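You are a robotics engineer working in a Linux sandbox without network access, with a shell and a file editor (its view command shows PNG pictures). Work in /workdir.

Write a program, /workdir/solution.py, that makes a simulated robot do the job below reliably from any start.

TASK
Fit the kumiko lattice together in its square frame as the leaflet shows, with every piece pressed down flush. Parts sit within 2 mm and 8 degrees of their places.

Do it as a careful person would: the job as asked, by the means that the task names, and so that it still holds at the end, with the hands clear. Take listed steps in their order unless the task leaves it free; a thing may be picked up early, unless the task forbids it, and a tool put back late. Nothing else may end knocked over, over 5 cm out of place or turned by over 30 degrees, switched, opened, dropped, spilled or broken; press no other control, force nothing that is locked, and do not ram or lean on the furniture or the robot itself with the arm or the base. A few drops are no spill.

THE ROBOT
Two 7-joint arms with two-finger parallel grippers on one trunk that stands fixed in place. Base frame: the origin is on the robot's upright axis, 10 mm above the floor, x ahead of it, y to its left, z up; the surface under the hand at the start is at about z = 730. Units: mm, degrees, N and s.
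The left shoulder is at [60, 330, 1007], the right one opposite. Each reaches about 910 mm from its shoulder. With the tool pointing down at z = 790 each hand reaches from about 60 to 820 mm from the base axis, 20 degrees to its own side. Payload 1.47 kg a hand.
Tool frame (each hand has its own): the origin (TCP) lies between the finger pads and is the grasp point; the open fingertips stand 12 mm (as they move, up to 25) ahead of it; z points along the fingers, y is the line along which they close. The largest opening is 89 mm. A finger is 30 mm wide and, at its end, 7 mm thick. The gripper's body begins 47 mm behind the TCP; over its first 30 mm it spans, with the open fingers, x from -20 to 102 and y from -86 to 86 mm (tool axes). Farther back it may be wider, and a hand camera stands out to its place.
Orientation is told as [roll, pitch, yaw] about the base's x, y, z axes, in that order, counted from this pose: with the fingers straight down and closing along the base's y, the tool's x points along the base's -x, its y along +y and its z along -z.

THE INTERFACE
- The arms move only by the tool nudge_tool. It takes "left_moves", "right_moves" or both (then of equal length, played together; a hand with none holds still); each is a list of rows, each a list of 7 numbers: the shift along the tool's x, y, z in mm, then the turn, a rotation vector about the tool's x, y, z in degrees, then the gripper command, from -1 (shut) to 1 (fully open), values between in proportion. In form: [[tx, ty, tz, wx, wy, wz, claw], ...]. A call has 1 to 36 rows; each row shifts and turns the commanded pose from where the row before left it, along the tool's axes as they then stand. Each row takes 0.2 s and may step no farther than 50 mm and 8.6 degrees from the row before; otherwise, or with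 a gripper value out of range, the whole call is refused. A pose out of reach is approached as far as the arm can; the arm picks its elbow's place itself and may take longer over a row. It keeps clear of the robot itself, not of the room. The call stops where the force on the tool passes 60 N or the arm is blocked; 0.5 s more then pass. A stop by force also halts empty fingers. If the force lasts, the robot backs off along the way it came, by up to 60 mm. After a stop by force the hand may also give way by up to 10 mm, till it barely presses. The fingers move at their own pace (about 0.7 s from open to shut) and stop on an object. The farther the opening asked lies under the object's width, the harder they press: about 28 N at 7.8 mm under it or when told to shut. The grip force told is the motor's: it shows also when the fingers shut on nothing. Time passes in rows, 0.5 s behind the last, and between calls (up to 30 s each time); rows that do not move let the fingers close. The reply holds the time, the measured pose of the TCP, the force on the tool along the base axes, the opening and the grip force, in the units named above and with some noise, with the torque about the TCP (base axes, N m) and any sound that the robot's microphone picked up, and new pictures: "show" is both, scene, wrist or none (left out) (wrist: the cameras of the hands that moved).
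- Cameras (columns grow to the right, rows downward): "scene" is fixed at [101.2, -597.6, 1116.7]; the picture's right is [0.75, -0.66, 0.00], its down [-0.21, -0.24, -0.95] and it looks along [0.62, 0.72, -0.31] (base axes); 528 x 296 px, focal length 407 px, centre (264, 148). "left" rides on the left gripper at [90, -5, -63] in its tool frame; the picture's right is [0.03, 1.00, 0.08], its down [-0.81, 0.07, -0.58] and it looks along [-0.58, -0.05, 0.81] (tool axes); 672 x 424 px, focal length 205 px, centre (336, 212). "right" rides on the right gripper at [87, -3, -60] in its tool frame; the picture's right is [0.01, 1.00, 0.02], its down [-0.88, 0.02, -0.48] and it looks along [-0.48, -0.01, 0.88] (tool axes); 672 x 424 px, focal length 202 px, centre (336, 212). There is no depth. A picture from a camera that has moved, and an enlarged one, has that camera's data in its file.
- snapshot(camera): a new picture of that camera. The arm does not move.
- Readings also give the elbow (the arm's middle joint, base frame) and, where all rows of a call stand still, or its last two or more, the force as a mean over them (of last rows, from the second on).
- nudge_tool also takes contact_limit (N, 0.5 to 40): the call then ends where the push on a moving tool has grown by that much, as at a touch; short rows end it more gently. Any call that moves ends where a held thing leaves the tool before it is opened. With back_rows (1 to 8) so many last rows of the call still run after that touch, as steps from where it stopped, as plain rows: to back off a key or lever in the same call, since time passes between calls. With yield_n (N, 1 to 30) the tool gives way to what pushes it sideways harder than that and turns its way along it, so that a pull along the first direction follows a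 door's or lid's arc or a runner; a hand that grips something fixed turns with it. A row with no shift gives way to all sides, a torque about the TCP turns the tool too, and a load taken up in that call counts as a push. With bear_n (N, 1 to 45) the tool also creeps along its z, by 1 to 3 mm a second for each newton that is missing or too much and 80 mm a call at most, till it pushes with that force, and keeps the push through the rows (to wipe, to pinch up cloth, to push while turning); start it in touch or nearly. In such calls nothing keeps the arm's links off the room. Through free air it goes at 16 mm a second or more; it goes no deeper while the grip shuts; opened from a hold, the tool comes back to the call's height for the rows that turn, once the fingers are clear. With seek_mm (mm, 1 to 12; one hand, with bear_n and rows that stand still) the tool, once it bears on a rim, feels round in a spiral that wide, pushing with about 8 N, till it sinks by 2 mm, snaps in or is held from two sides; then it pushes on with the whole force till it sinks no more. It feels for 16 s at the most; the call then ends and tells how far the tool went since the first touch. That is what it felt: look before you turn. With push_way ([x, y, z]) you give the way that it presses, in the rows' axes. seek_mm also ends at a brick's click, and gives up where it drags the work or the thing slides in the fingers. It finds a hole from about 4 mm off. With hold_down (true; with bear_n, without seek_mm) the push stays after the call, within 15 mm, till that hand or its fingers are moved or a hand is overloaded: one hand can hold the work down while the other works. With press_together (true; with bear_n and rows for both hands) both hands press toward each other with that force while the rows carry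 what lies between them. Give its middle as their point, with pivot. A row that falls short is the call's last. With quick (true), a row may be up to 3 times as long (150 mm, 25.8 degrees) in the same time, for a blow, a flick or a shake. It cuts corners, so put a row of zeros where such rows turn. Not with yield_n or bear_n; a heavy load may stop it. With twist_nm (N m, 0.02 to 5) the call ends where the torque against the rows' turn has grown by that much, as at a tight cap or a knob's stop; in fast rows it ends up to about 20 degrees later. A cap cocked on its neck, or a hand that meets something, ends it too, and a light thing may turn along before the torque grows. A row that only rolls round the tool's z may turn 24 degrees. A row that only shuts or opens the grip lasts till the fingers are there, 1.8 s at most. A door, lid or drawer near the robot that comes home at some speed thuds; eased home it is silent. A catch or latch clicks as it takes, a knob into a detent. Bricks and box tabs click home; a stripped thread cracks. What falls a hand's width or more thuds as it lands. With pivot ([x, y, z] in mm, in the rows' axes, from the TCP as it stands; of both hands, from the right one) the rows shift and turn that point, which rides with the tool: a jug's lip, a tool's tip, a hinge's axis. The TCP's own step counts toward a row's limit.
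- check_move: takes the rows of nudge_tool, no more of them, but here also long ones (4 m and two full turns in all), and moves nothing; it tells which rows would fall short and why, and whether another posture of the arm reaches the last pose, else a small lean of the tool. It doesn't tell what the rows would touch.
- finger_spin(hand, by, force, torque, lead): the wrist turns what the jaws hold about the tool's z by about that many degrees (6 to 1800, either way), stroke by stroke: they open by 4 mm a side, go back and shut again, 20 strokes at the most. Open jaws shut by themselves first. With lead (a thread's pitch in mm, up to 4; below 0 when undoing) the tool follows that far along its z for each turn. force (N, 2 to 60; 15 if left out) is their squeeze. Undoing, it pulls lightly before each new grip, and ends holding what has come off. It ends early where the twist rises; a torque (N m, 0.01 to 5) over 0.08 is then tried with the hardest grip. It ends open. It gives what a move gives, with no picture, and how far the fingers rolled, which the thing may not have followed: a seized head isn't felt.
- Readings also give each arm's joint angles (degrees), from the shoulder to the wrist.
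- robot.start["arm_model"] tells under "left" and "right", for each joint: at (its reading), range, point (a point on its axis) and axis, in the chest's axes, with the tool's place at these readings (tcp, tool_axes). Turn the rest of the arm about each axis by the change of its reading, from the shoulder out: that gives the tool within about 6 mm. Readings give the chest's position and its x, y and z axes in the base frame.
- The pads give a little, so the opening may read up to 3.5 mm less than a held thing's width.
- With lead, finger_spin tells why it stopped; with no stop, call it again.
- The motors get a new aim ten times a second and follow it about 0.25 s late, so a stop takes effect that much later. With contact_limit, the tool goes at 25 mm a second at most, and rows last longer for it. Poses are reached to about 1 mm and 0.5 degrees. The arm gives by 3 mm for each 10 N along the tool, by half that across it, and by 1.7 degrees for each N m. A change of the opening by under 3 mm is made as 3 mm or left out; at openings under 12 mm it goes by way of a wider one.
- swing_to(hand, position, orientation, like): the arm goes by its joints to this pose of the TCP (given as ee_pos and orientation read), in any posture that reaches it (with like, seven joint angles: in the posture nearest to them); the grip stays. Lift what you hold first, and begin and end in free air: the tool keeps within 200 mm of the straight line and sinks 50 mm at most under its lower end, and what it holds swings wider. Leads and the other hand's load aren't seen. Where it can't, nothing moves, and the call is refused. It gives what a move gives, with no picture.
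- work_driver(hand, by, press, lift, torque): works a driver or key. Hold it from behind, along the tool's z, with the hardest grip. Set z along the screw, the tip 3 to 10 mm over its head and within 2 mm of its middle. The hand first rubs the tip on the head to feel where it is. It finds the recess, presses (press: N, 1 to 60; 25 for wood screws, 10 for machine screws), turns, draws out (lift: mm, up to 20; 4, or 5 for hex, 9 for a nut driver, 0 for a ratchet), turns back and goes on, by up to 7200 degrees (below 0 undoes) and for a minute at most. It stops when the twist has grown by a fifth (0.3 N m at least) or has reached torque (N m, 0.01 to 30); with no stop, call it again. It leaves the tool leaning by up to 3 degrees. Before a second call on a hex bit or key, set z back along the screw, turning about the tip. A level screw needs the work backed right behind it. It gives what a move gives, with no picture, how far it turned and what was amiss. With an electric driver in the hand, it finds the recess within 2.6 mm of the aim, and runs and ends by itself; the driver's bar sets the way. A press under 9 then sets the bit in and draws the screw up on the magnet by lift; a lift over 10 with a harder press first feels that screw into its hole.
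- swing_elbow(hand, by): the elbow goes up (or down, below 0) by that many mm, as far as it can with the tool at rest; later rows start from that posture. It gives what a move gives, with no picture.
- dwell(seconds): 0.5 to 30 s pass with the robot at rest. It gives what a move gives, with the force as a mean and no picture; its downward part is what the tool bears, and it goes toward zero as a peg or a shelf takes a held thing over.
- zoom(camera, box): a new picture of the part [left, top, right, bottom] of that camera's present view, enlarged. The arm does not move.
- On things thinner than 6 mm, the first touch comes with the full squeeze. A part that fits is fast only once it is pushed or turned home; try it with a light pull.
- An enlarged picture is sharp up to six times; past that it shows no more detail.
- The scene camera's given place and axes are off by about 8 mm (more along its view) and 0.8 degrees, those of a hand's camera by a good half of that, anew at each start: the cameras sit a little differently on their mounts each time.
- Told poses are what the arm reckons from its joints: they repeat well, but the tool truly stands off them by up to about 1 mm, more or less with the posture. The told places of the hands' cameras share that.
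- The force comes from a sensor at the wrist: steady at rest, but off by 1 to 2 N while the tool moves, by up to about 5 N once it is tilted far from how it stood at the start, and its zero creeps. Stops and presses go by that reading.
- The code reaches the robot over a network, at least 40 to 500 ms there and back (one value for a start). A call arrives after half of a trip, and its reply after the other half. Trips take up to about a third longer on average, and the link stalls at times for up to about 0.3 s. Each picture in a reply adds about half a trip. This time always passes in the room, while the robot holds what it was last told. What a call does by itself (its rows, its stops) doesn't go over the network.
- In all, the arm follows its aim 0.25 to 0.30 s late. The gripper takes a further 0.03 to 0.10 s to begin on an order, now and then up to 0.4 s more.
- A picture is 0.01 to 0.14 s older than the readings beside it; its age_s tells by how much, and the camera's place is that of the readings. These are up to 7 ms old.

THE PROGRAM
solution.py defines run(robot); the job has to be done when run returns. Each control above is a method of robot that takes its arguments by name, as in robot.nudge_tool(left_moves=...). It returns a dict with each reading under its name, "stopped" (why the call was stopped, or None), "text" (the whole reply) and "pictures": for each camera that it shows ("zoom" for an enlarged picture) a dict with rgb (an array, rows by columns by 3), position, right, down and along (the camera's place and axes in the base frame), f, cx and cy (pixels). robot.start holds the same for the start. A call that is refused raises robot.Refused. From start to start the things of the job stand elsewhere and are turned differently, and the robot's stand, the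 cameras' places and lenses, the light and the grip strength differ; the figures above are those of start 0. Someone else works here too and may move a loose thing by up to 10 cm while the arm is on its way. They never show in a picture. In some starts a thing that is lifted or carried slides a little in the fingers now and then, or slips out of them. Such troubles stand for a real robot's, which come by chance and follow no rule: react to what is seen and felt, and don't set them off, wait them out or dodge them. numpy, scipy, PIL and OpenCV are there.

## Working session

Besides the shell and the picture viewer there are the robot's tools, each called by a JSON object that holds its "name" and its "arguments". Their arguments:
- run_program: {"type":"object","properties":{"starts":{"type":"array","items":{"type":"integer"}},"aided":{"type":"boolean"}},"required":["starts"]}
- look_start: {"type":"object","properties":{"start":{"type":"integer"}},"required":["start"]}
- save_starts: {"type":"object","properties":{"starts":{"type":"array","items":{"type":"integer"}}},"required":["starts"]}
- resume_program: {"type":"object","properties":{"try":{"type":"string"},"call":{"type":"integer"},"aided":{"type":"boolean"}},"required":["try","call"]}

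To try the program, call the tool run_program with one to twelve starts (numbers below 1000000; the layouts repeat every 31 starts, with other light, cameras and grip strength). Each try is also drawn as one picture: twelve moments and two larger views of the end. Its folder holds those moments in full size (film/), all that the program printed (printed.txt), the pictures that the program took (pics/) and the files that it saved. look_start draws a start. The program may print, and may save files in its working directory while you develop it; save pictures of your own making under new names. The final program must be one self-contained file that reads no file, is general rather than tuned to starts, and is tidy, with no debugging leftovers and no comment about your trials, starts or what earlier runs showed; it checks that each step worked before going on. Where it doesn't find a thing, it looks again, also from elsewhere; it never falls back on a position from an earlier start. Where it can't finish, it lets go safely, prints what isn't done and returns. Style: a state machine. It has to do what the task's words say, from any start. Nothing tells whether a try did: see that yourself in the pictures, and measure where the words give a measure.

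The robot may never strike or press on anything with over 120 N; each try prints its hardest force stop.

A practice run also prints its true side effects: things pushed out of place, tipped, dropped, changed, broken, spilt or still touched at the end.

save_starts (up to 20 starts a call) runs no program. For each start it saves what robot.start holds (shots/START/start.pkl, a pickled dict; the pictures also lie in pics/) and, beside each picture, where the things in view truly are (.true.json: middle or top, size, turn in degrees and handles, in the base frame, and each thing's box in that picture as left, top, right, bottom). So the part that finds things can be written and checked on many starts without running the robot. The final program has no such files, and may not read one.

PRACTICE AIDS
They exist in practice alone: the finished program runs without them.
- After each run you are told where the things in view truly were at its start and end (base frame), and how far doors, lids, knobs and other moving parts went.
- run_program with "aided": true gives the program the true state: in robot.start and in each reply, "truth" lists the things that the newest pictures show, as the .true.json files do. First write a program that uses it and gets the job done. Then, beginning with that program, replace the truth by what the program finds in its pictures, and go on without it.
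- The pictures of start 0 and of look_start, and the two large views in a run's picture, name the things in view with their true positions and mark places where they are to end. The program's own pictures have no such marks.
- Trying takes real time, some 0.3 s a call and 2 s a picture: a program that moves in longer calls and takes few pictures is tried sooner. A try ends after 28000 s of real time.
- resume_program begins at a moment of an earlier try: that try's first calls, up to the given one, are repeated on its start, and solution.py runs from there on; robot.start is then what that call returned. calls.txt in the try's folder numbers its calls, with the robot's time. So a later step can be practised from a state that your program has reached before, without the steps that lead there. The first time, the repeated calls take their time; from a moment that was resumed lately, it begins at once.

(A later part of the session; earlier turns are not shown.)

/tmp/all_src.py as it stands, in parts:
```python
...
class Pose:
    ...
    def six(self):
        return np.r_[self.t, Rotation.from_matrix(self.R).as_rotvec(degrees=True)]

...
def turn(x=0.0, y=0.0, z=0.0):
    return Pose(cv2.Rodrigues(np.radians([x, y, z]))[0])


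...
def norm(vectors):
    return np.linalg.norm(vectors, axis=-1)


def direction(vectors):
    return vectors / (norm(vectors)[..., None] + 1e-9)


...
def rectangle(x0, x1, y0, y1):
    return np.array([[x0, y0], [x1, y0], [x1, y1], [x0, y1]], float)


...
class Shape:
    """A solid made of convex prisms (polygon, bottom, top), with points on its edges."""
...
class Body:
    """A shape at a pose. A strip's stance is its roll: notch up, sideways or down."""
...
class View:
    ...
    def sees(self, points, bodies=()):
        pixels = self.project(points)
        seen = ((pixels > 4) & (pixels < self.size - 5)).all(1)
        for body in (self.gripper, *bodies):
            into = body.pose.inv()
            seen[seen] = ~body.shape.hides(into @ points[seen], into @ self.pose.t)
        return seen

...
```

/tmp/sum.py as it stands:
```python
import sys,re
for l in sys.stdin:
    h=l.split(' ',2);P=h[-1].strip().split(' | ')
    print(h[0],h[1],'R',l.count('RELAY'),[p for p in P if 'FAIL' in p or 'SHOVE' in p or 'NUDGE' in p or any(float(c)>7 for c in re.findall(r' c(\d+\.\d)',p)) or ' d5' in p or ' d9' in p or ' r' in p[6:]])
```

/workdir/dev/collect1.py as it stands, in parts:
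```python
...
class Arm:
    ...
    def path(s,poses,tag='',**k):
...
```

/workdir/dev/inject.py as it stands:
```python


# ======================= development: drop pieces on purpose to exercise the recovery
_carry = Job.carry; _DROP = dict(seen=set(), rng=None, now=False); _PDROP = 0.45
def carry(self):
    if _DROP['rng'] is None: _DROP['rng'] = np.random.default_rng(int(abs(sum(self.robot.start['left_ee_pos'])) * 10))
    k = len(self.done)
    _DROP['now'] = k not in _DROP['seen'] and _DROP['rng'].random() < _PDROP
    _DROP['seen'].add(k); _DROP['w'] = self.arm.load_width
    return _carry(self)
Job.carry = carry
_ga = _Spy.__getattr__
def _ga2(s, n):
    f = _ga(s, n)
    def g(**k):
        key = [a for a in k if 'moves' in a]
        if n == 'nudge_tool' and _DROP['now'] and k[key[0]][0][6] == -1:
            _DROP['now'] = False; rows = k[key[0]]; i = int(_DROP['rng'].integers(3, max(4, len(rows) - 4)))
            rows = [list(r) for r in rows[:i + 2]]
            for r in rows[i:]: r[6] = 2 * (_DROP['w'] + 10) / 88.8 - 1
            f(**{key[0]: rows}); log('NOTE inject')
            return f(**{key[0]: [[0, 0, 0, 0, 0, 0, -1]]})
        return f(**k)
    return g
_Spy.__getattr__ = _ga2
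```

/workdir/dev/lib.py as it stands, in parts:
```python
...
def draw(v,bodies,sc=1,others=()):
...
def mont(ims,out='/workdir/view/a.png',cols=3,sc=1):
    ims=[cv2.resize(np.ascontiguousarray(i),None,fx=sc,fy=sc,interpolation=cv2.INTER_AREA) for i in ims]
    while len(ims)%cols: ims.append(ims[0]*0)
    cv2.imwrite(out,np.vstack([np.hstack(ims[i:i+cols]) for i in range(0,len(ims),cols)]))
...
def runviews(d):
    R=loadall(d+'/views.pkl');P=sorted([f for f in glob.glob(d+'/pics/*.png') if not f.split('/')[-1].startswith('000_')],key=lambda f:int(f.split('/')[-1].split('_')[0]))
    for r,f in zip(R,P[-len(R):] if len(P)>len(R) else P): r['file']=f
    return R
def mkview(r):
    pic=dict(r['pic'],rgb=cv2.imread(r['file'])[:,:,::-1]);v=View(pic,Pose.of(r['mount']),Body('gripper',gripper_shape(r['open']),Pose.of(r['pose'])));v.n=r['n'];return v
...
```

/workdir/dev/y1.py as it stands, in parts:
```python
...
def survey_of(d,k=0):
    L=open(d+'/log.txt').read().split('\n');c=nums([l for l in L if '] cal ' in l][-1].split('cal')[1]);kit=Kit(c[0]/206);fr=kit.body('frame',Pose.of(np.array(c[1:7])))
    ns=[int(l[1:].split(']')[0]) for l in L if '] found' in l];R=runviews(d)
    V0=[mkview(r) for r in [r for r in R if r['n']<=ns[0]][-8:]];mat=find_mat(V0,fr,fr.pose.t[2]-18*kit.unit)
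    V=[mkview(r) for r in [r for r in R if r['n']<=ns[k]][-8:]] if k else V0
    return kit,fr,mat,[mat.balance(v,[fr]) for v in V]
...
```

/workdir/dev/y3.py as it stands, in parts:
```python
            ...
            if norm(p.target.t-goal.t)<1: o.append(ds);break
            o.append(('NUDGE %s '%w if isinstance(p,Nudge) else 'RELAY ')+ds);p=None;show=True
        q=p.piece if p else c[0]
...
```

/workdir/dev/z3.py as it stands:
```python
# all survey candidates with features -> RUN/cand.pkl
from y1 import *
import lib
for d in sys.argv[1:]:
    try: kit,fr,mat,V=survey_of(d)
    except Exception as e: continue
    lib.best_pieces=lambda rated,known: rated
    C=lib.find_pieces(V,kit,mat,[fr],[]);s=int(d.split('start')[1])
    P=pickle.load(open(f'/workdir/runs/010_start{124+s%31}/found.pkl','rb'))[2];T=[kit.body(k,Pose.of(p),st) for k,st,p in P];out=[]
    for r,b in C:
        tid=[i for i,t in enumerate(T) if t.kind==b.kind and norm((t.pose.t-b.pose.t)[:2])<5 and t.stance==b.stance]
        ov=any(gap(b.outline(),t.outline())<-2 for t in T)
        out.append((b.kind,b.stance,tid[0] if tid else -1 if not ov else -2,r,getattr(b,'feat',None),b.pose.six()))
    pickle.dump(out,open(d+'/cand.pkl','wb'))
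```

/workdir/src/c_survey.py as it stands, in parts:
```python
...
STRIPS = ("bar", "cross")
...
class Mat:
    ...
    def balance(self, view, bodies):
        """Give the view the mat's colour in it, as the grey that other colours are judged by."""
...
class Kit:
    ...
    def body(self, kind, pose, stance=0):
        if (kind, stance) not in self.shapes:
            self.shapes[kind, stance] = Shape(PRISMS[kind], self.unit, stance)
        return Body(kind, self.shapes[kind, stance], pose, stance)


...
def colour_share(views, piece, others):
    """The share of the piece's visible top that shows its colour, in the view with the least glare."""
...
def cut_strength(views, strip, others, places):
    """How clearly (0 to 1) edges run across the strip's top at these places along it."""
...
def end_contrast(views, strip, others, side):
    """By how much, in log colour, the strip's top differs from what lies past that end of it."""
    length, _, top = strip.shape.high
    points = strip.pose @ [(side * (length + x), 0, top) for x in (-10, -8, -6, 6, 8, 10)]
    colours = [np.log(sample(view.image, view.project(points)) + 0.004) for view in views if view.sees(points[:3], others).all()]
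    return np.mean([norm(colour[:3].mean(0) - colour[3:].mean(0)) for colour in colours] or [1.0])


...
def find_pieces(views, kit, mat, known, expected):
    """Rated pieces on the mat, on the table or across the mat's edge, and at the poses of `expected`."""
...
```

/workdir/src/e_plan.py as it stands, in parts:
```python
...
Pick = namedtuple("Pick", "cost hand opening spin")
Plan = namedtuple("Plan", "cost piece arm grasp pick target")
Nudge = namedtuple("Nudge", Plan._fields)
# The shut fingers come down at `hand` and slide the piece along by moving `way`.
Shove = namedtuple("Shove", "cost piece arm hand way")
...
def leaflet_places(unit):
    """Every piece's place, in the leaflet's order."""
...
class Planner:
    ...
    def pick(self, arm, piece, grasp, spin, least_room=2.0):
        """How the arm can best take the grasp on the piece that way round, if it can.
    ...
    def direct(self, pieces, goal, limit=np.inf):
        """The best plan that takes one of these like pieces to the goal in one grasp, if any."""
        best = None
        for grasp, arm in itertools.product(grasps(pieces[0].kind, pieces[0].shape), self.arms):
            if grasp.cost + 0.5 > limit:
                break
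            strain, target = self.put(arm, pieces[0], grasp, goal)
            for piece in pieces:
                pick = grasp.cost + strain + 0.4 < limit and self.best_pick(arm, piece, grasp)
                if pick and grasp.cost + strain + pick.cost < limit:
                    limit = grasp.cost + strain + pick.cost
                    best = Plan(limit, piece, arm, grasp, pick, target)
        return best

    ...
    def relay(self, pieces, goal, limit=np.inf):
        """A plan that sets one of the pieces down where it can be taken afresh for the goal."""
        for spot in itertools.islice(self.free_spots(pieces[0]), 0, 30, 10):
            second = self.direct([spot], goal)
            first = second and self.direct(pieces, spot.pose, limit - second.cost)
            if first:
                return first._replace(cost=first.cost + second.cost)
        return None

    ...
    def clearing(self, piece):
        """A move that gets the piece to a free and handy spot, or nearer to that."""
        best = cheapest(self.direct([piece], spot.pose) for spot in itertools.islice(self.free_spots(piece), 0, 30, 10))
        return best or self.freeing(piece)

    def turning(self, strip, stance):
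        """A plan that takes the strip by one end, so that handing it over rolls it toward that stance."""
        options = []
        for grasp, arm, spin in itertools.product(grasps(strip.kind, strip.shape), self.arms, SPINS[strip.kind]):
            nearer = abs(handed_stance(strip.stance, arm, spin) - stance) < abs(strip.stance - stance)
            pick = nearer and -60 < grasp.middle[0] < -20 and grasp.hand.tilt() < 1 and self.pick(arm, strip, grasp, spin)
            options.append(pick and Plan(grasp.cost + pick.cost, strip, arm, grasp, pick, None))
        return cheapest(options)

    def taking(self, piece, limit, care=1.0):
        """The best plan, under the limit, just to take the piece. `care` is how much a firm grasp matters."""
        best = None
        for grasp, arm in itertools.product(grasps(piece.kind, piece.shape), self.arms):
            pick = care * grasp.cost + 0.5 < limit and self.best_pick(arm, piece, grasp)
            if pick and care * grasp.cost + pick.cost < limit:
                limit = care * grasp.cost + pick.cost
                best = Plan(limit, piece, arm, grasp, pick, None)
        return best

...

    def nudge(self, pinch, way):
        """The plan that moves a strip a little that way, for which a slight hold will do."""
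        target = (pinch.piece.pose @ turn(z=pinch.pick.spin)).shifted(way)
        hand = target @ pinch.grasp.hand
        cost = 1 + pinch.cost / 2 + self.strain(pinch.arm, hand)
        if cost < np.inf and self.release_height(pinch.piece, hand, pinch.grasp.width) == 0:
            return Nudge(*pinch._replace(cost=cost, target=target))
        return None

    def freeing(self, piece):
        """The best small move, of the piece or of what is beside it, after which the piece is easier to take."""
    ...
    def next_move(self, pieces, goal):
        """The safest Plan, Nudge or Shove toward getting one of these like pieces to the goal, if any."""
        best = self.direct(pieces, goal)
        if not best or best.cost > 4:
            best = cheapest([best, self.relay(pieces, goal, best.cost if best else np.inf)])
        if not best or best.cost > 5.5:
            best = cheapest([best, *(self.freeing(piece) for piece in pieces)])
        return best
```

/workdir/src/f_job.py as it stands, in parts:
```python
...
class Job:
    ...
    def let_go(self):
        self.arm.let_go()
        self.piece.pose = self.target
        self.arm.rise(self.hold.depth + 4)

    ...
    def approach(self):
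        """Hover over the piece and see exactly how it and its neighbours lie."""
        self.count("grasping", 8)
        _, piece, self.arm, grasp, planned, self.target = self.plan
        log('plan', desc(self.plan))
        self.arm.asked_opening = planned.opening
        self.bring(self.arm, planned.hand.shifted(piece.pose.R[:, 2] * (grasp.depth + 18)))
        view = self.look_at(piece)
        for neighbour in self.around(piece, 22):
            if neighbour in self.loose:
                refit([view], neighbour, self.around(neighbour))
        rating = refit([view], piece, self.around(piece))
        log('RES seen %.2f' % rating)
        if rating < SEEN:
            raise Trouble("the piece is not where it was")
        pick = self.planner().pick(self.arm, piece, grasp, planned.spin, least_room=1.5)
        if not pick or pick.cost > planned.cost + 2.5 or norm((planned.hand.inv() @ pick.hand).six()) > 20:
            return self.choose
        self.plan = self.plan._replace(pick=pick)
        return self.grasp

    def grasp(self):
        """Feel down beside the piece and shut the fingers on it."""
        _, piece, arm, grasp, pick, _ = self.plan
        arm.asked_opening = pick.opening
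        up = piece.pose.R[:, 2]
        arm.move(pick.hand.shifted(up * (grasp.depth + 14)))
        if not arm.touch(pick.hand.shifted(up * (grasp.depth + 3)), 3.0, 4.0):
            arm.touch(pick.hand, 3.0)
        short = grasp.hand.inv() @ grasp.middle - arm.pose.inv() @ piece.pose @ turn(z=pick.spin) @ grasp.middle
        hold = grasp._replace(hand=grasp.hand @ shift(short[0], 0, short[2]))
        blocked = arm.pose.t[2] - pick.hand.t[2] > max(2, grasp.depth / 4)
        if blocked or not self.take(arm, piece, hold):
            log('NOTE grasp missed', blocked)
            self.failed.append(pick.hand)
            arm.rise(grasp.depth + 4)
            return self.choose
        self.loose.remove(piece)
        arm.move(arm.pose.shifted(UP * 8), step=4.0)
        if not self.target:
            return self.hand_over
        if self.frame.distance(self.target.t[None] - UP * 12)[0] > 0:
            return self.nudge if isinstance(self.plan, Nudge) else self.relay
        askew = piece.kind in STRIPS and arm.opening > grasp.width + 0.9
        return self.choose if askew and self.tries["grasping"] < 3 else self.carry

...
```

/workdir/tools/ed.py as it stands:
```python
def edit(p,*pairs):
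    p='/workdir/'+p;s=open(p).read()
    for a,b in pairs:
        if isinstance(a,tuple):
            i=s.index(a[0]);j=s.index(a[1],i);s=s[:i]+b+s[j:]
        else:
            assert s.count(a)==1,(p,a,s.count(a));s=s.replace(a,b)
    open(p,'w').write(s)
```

```bash
cd /workdir && python - <<'E'
import sys;sys.path.insert(0,'tools')
from ed import edit
edit('src/e_plan.py',
('''Plan = namedtuple("Plan", "cost piece arm grasp pick target")
Nudge = namedtuple("Nudge", Plan._fields)
''','''# `then` names the state of the job that follows the grasp.
Plan = namedtuple("Plan", "cost piece arm grasp pick target then")
'''),
('grasp, pick, target)','grasp, pick, target, "carry")'),
('cost=first.cost + second.cost)','cost=first.cost + second.cost, then="relay")'),
('strip, arm, grasp, pick, None)','strip, arm, grasp, pick, None, "hand_over")'),
('piece, arm, grasp, pick, None)','piece, arm, grasp, pick, None, None)'),
('return Nudge(*pinch._replace(cost=cost, target=target))','return pinch._replace(cost=cost, target=target, then="nudge")'),
('Plan, Nudge or Shove','Plan or Shove'))
edit('src/f_job.py',
(('        if not self.target:\n','\n    def nudge'),'''        askew = then == "carry" and piece.kind in STRIPS and arm.opening > grasp.width + 0.9
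        return self.choose if askew and self.tries["grasping"] < 3 else getattr(self, then)
'''),
('_, piece, arm, grasp, pick, _ = self.plan','_, piece, arm, grasp, pick, _, then = self.plan'),
('_, piece, self.arm, grasp, planned, self.target = self.plan','_, piece, self.arm, grasp, planned, self.target, _ = self.plan'),
('''        self.piece.pose = self.target
        self.arm.rise''','''        self.piece.pose = self.target @ turn(z=-self.plan.pick.spin)
        self.arm.rise'''))
edit('dev/y3.py',('isinstance(p,Nudge)',"p.then=='nudge'"))
E
./build.sh dev/inject.py; cd dev; (python y3.py 0 12 > /tmp/a.txt 2>&1 & sleep 2; python y3.py 12 24 > /tmp/b.txt 2>&1; wait); cat /tmp/a.txt /tmp/b.txt | python ../tools/sum.py | grep -v '\[\]$'
D=$(ls -d /workdir/runs/01[489]_* | grep -v 155); (python z3.py $(echo "$D" | head -10) & sleep 2; python z3.py $(echo "$D" | tail -n +11); wait); cat > z6.py <<'E'
import glob,pickle,numpy as np
np.set_printoptions(precision=2,suppress=True,linewidth=200)
for k in ('bar','cross','diamond','ring'):
  T=[];F=[]
  for f in sorted(glob.glob('/workdir/runs/*/cand.pkl')):
    if '155' in f or '017_' in f: continue
    C=[x for x in pickle.load(open(f,'rb')) if x[0]==k]
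    T+=[max(x[3] for x in C if x[2]==i) for i in {x[2] for x in C} if i>=0];F+=[x[3] for x in C if x[2]==-1]
  print(k,np.sort(T)[:5],np.sort(F)[::-1][:5])
E
python z6.py
```

```text
1781 solution.py
3 10s R 0 ['nrlcp: R l22 d14 m0 r10 c5.3']
5 9s R 2 ['r: L l29 d11 m0 c7.2']
7 23s R 1 ['nlb: NUDGE [-3. 22.] L l0 d5 m0 r18 c7.1 > L l0 d16 m0 c1.1']
10 41s R 1 ['nlb: NUDGE [ -3. -35.] L l15 d16 m-103 c5.1 > L l8 d16 m-67 c2.4', 'nrucp: SHOVE f0 L w[ 3. 27.] t10 c6.9 > R l15 d16 m-11 c3.3']
12 23s R 2 ['nlb: NUDGE [ 1. 22.] L l0 d5 m-93 r18 c7.9 > L l0 d16 m0 c1.3']
15 9s R 1 ['nrlcp: R l22 d14 m0 r10 c5.3']
16 25s R 1 ['llb: NUDGE [  2. -22.] L l0 d13 m49 r10 c4.9 > L l0 d16 m0 c1.4']
21 28s R 0 ['nrlcp: NUDGE [ -6. -34.] R l15 d16 m31 c5.2 > R l0 d16 m0 c1.3', 'nrucp: SHOVE f0 L w[-1. 27.] t0 c6.2 > R l10 d16 m12 c3.2']
22 22s R 2 ['nlb: NUDGE [ 2. 14.] L l22 d16 m-97 c4.4 > L l8 d16 m-67 c2.6']
23 29s R 3 ['nlb: NUDGE [ -0. -22.] L l0 d15 m-93 c4.7 > L l0 d15 m0 c1.3', 'nlucp: NUDGE [-4. 22.] R l0 d15 m30 c4.3 > L l10 d15 m7 c3.3']
bar [0.58 0.58 0.59 0.63 0.65] [0.37 0.33 0.29 0.27 0.25]
cross [0.49 0.51 0.52 0.52 0.53] [0.43 0.37 0.36 0.36 0.33]
diamond [0.44 0.53 0.53 0.56 0.56] []
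ring [0.61 0.62 0.66 0.66 0.66] []
```

{"name": "run_program", "arguments": {"starts": [248,253,256,259]}}

```text
start 248: the program ran to its end; ended at 2232 s after 1026 calls; force stops 0; side effects: none; picture: runs/021_start248/film.png
truly, at the start (base frame, mm): lattice frame middle [692.0, 75.0, 755.0], turned -90.0 degrees; long bar middle [692.0, 227.0, 749.0], turned 0.0 degrees; long bar middle [702.0, 268.0, 749.0], turned 1.0 degrees; long bar middle [676.0, 297.0, 749.0], turned 6.0 degrees; long bar middle [678.0, 347.0, 749.0], turned 0.0 degrees; cross piece middle [724.0, -92.0, 749.0], turned 3.0 degrees; cross piece middle [747.0, -117.0, 749.0], turned 0.0 degrees; cross piece middle [794.0, -249.0, 749.0], turned -179.0 degrees; cross piece middle [741.0, -203.0, 749.0], turned 40.0 degrees; cross piece middle [640.0, -72.0, 749.0], turned 3.0 degrees; cross piece middle [626.0, -115.0, 749.0], turned 1.0 degrees; cross piece middle [642.0, -142.0, 749.0], turned 4.0 degrees; cross piece middle [628.0, -197.0, 749.0], turned 169.0 degrees; green diamond middle [546.0, 455.0, 745.0], turned 50.0 degrees; green diamond middle [641.0, 412.0, 749.0], turned -115.0 degrees; green diamond middle [730.0, 405.0, 749.0], turned -17.0 degrees
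truly, at the end (base frame, mm): lattice frame middle [688.0, 91.0, 755.0], turned -92.0 degrees; long bar middle [723.0, 89.0, 760.0], turned -92.0 degrees; long bar middle [652.0, 92.0, 760.0], turned -92.0 degrees; long bar middle [689.0, 126.0, 760.0], turned -2.0 degrees; long bar middle [686.0, 55.0, 760.0], turned -2.0 degrees; cross piece middle [619.0, 165.0, 760.0], turned 133.0 degrees; cross piece middle [757.0, 17.0, 760.0], turned -47.0 degrees; cross piece middle [523.0, -82.0, 734.0], turned -90.0 degrees; cross piece middle [762.0, 159.0, 760.0], turned 43.0 degrees; cross piece middle [613.0, 21.0, 760.0], turned 43.0 degrees; cross piece middle [619.0, 165.0, 760.0], turned 43.0 degrees; cross piece middle [757.0, 16.0, 760.0], turned 44.0 degrees; cross piece middle [762.0, 159.0, 760.0], turned 133.0 degrees; green diamond middle [546.0, 455.0, 745.0], turned 51.0 degrees; green diamond middle [641.0, 412.0, 749.0], turned -115.0 degrees; green diamond middle [731.0, 405.0, 749.0], turned -17.0 degrees
Setback in carry: the piece slipped out of the fingers
Setback in carry: the piece slipped out of the fingers
Setback in carry: the piece slipped out of the fingers
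Setback in carry: the piece slipped out of the fingers
Setback in inspect: the near left lower cross piece is not in its place
Setback in inspect: the near left lower cross piece is not in its place
Setback in carry: the piece slipped out of the fingers
Setback in carry: the piece slipped out of the fingers
Setback in shove: the fingers landed on something
Setback in shove: the fingers landed on something
Setback in relay: the piece slipped out of the fingers
Setback in choose: there is no way to take a piece for the near right upper cross piece
Setback in choose: there is no way to take a piece for the near right upper cross piece
Setback in choose: there is no way to take a piece for the near right upper cross piece
Not done: near right upper cross piece, far diamond, near diamond, left diamond, right diamond, ring.

start 253: the program ran to its end; ended at 1165 s after 545 calls; force stops 0; side effects: none; picture: runs/021_start253/film.png
truly, at the start (base frame, mm): lattice frame middle [670.0, -8.0, 758.0], turned -89.0 degrees; long bar middle [670.0, 134.0, 752.0], turned -1.0 degrees; long bar middle [677.0, 174.0, 752.0], turned 3.0 degrees; long bar middle [719.0, 197.0, 752.0], turned -175.0 degrees; long bar middle [690.0, 255.0, 752.0], turned -179.0 degrees; cross piece middle [720.0, -166.0, 752.0], turned -11.0 degrees; cross piece middle [717.0, -247.0, 752.0], turned -2.0 degrees; cross piece middle [772.0, -276.0, 752.0], turned -178.0 degrees; cross piece middle [799.0, -301.0, 752.0], turned 176.0 degrees; cross piece middle [609.0, -161.0, 752.0], turned 171.0 degrees; cross piece middle [599.0, -201.0, 752.0], turned 158.0 degrees; cross piece middle [621.0, -242.0, 752.0], turned 170.0 degrees; cross piece middle [587.0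, -283.0, 752.0], turned -179.0 degrees; green diamond middle [546.0, 309.0, 751.0], turned 170.0 degrees; green diamond middle [663.0, -393.0, 752.0], turned -157.0 degrees; green diamond middle [755.0, 319.0, 752.0], turned -59.0 degrees
truly, at the end (base frame, mm): lattice frame middle [670.0, -7.0, 758.0], turned -89.0 degrees; long bar middle [702.0, -7.0, 763.0], turned -89.0 degrees; long bar middle [638.0, -8.0, 763.0], turned -89.0 degrees; long bar middle [670.0, 25.0, 763.0], turned -179.0 degrees; long bar middle [671.0, -40.0, 763.0], turned -179.0 degrees; cross piece middle [733.0, 58.0, 763.0], turned 47.0 degrees; cross piece middle [735.0, -72.0, 763.0], turned -44.0 degrees; cross piece middle [515.0, 12.0, 739.0], turned -95.0 degrees; cross piece middle [605.0, 56.0, 763.0], turned 135.0 degrees; cross piece middle [609.0, -161.0, 752.0], turned 171.0 degrees; cross piece middle [599.0, -201.0, 752.0], turned 158.0 degrees; cross piece middle [621.0, -241.0, 752.0], turned 170.0 degrees; cross piece middle [587.0, -283.0, 752.0], turned -179.0 degrees; green diamond middle [546.0, 309.0, 751.0], turned 171.0 degrees; green diamond middle [663.0, -393.0, 752.0], turned -157.0 degrees; green diamond middle [670.0, 305.0, 752.0], turned -168.0 degrees
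Setback in carry: the piece slipped out of the fingers
Setback in carry: the piece slipped out of the fingers
Setback in carry: the piece slipped out of the fingers
Setback in choose: there is no way to take a piece for the near right lower cross piece
Setback in choose: there is no way to take a piece for the near right lower cross piece
Setback in choose: there is no way to take a piece for the near right lower cross piece
Setback in choose: there is no way to take a piece for the near right lower cross piece
Setback in choose: there is no way to take a piece for the near right lower cross piece
Setback in choose: there is no way to take a piece for the near right lower cross piece
Setback in choose: there is no way to take a piece for the near right lower cross piece
Not done: near right lower cross piece, far left upper cross piece, far right upper cross piece, near left upper cross piece, near right upper cross piece, far diamond, near diamond, left diamond, right diamond, ring.

start 256: the program ran to its end; ended at 1556 s after 610 calls; force stops 0; side effects: none; picture: runs/021_start256/film.png
truly, at the start (base frame, mm): lattice frame middle [675.0, -13.0, 756.0], turned -98.0 degrees; long bar middle [667.0, 131.0, 751.0], turned 171.0 degrees; long bar middle [675.0, 172.0, 751.0], turned -1.0 degrees; long bar middle [681.0, 206.0, 751.0], turned 0.0 degrees; long bar middle [645.0, 254.0, 751.0], turned 170.0 degrees; cross piece middle [700.0, -179.0, 751.0], turned 141.0 degrees; cross piece middle [724.0, -238.0, 751.0], turned -19.0 degrees; cross piece middle [750.0, -345.0, 751.0], turned -63.0 degrees; cross piece middle [598.0, -342.0, 751.0], turned 42.0 degrees; cross piece middle [610.0, -153.0, 751.0], turned 169.0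 degrees; cross piece middle [591.0, -227.0, 751.0], turned 168.0 degrees; cross piece middle [582.0, -249.0, 751.0], turned -7.0 degrees; cross piece middle [610.0, -304.0, 751.0], turned -152.0 degrees; green diamond middle [517.0, 343.0, 751.0], turned -114.0 degrees; green diamond middle [612.0, 317.0, 751.0], turned 142.0 degrees; green diamond middle [690.0, 316.0, 751.0], turned -46.0 degrees
truly, at the end (base frame, mm): lattice frame middle [675.0, -13.0, 756.0], turned -98.0 degrees; long bar middle [645.0, -9.0, 761.0], turned -98.0 degrees; long bar middle [706.0, -17.0, 761.0], turned -98.0 degrees; long bar middle [528.0, 166.0, 751.0], turned -90.0 degrees; long bar middle [679.0, 17.0, 761.0], turned 172.0 degrees; cross piece middle [701.0, -179.0, 751.0], turned 141.0 degrees; cross piece middle [725.0, -238.0, 751.0], turned -19.0 degrees; cross piece middle [750.0, -345.0, 751.0], turned -63.0 degrees; cross piece middle [599.0, -341.0, 751.0], turned 42.0 degrees; cross piece middle [610.0, -153.0, 751.0], turned 169.0 degrees; cross piece middle [591.0, -227.0, 751.0], turned 168.0 degrees; cross piece middle [582.0, -248.0, 751.0], turned -7.0 degrees; cross piece middle [610.0, -304.0, 751.0], turned -152.0 degrees; green diamond middle [517.0, 343.0, 751.0], turned -114.0 degrees; green diamond middle [612.0, 317.0, 751.0], turned 142.0 degrees; green diamond middle [690.0, 316.0, 751.0], turned -46.0 degrees
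Setback in carry: the piece slipped out of the fingers
Setback in carry: the piece slipped out of the fingers
Setback in carry: the piece slipped out of the fingers
Setback in choose: no piece for the right long bar is to be seen
Setback in choose: no piece for the right long bar is to be seen
Setback in choose: no piece for the right long bar is to be seen
Setback in choose: no piece for the right long bar is to be seen
Setback in choose: no piece for the right long bar is to be seen
Setback in choose: no piece for the right long bar is to be seen
Not done: right long bar, far left lower cross piece, far right lower cross piece, near left lower cross piece, near right lower cross piece, far left upper cross piece, far right upper cross piece, near left upper cross piece, near right upper cross piece, far diamond, near diamond, left diamond, right diamond, ring.

start 259: the program crashed; ended at 1034 s after 408 calls; force stops 0; side effects: none; picture: runs/021_start259/film.png
truly, at the start (base frame, mm): lattice frame middle [701.0, 70.0, 753.0], turned -91.0 degrees; long bar middle [682.0, 216.0, 748.0], turned 5.0 degrees; long bar middle [710.0, 280.0, 748.0], turned -3.0 degrees; long bar middle [707.0, 305.0, 748.0], turned -1.0 degrees; long bar middle [691.0, 359.0, 748.0], turned -7.0 degrees; cross piece middle [737.0, -69.0, 748.0], turned -11.0 degrees; cross piece middle [746.0, -125.0, 748.0], turned -12.0 degrees; cross piece middle [602.0, -262.0, 748.0], turned 19.0 degrees; cross piece middle [720.0, -202.0, 748.0], turned 26.0 degrees; cross piece middle [634.0, -93.0, 748.0], turned 12.0 degrees; cross piece middle [636.0, -124.0, 748.0], turned -159.0 degrees; cross piece middle [635.0, -163.0, 748.0], turned -146.0 degrees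; cross piece middle [618.0, -207.0, 748.0], turned -133.0 degrees; green diamond middle [552.0, 312.0, 748.0], turned -75.0 degrees; green diamond middle [656.0, 416.0, 748.0], turned -146.0 degrees; green diamond middle [755.0, 411.0, 748.0], turned -108.0 degrees
truly, at the end (base frame, mm): lattice frame middle [701.0, 70.0, 753.0], turned -91.0 degrees; long bar middle [734.0, 69.0, 759.0], turned 89.0 degrees; long bar middle [669.0, 71.0, 759.0], turned 89.0 degrees; long bar middle [702.0, 103.0, 759.0], turned -1.0 degrees; long bar middle [701.0, 37.0, 759.0], turned -1.0 degrees; cross piece middle [637.0, 138.0, 759.0], turned -47.0 degrees; cross piece middle [769.0, 134.0, 759.0], turned 43.0 degrees; cross piece middle [766.0, 3.0, 759.0], turned 134.0 degrees; cross piece middle [564.0, 18.0, 743.0], turned -73.0 degrees; cross piece middle [636.0, -105.0, 743.0], turned 12.0 degrees; cross piece middle [637.0, -124.0, 748.0], turned -159.0 degrees; cross piece middle [636.0, -163.0, 748.0], turned -146.0 degrees; cross piece middle [619.0, -208.0, 748.0], turned -133.0 degrees; green diamond middle [552.0, 312.0, 748.0], turned -75.0 degrees; green diamond middle [656.0, 416.0, 748.0], turned -146.0 degrees; green diamond middle [755.0, 411.0, 748.0], turned -108.0 degrees
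Setback in carry: the piece slipped out of the fingers
Setback in carry: the piece slipped out of the fingers
Traceback (most recent call last):
  File "solution.py", line 1755, in run
    try: _run(_Spy(robot))
         ~~~~^^^^^^^^^^^^^
  File "solution.py", line 1702, in run
    Job(robot).run()
    ~~~~~~~~~~~~~~^^
  File "solution.py", line 1273, in run
    state = state()
  File "solution.py", line 1660, in inspect
    self.todo.remove(self.place)
    ~~~~~~~~~~~~~~~~^^^^^^^^^^^^
ValueError: list.remove(x): x not in list
```

```bash
cd /workdir; python tools/rec.py 021
```

```text
== 248
  {124 slipped out of} f14 f14 <bar 180 [685 170 779] tilt 0 r 0.85> 171:Ll0d16m10c2.2@685,170,779 v.83 carry press
  {210 slipped out of} f14 233:Ll0d16m-8c1.9@682,225,749 v.87 carry press
  {316 slipped out of} f12 339:Ll43d16m16c6.0@746,-117,749 v.76 carry press
  {377 slipped out of} f11 shove 400:SHOVEf0Lw[0.27.]t0c7.3@691,74,760 f10 f10 <cross 90 [711 22 774] tilt 2 r 0.66> 450:Ll0d5m-25c4.1@710,21,774 v.74 carry press
  {479 the near left } f11 502:Rl0d5m0c2.6@716,-69,743 v.67 carry press
  {532 the near left } f11 555:Ll36d16m-33c8.9@510,52,740 v.77 557:Ll29d16m-31c8.7@509,52,740 v.78 relay 569:Ll0d16m0c1.1@487,-16,740 v.61 carry press
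  {707 slipped out of} f8 730:Rl22d16m-12c3.4@642,-142,749 v.74 carry press
  {864 slipped out of} f6 887:Rl8d5m-33c6.9@522,-90,738 v.41 shove 891:SHOVEc90Rw[-19.73.]t0c16.6@523,-91,736 {894 the fingers la} f6 917:Rl8d5m-30c5.4@522,-90,738 v.46 shove 921:SHOVEc90Rw[-19.73.]t0c16.6@523,-92,735 {924 the fingers la} f6 947:Rl8d5m-28c4.2@522,-90,739 v.57 relay {957 slipped out of} f6 {980 no way to take} f6 {1002 no way to take} f6 {1024 no way to take}
== 253
  {105 slipped out of} f16 128:Rl0d14m0c1.6@530,-4,752 v.72 carry press
  {171 slipped out of} f14 f14 <bar 180 [686 84 781] tilt 2 r 0.81> 218:Ll8d14m-9c2.0@685,84,781 v.85 carry press
  {357 slipped out of} f11 380:Rl43d14m0c3.7@800,-301,752 v.67 carry press
  {410 no way to take} f10 {433 no way to take} f10 {455 no way to take} f10 {477 no way to take} f10 {499 no way to take} f10 {521 no way to take} f10 {543 no way to take}
== 256
  {62 slipped out of} f17 85:Ll15d14m-3c3.3@674,173,751 v.81 carry press
  {202 slipped out of} f15 225:Ll0d14m-8c1.7@645,254,751 v.79 carry press
  {264 slipped out of} f13 f14 311:Rl0d6m-42c2.2@545,101,747 v.56 hand_over relay f13 f13 {378 no piece for t} f13 f13 {424 no piece for t} f13 f13 {470 no piece for t} f13 f13 {516 no piece for t} f13 f13 {562 no piece for t} f13 f13 {608 no piece for t}
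== 259
  {90 slipped out of} f15 f15 <bar 0 [668 106 771] tilt 6 r 0.78> 137:Ll0d15m0c1.6@668,106,770 v.77 carry press
  {282 slipped out of} f12 305:Rl0d15m0c4.3@602,-260,748 v.69 relay 319:Ll22d15m0c2.7@559,-108,748 v.56 carry press
```

```bash
cd /workdir && python - <<'E'
import sys;sys.path.insert(0,'tools')
from ed import edit
edit('src/e_plan.py',('        return best or self.freeing(piece)','        return best._replace(then="relay") if best else self.freeing(piece)'))
E
cd dev; cat > z7.py <<'E'
# z7.py RUN n nd x y : candidates near (x,y) in the survey that ended at call n
from y1 import *
run,n,nd,x,y=sys.argv[1],*map(int,sys.argv[2:6]);k=int(sys.argv[6])
d='/workdir/runs/'+run;kit,fr,mat,_=survey_of(d);R=runviews(d);print(mat.pose.six(),mat.half)
V=[mkview(r) for r in [r for r in R if r['n']<=n][-k:]]
known=[fr]+[kit.body(p.kind,fr.pose@p.pose,p.stance) for p in leaflet_places(kit.unit)[:nd]]
for v in V: mat.balance(v,known)
C=sorted([c for c in find_pieces(V,kit,mat,known,[]) if norm(c[1].pose.t[:2]-(x,y))<40],key=lambda c:-c[0])
for r,b in C: print('%.2f'%r,b.kind,b.stance,b.pose.six())
b=C[0][1];W=sorted([v for v in V if v.sees(b.pose@b.shape.top_edges[:,0],known).mean()>.5],key=lambda v:-direction(v.pose.t-b.pose.t)[2])[:4];L=b.shape.high[0]
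print([(round(end_contrast(W,b,known,s),2),round(cut_strength(W,b,known,[s*L]),2)) for s in (-1,1)],colour_share(W,b,known))
M=Body('mat',Shape([(rectangle(-mat.half[0],mat.half[0],-mat.half[1],mat.half[1]),-9,0)]),mat.pose)
mont([draw(v,[b,M],1,known) for v in W[:2]],cols=2)
E
python z7.py 021_start256 378 3 528 166 18
```

```text
[665.77 -14.65 742.98   0.     0.     0.  ] [168.  370.5]Traceback (most recent call last):
  File "/workdir/dev/z7.py", line 10, in <module>
    b=C[0][1];W=sorted([v for v in V if v.sees(b.pose@b.shape.top_edges[:,0],known).mean()>.5],key=lambda v:-direction(v.pose.t-b.pose.t)[2])[:4];L=b.shape.high[0]
      ~^^^
IndexError: list index out of range
```

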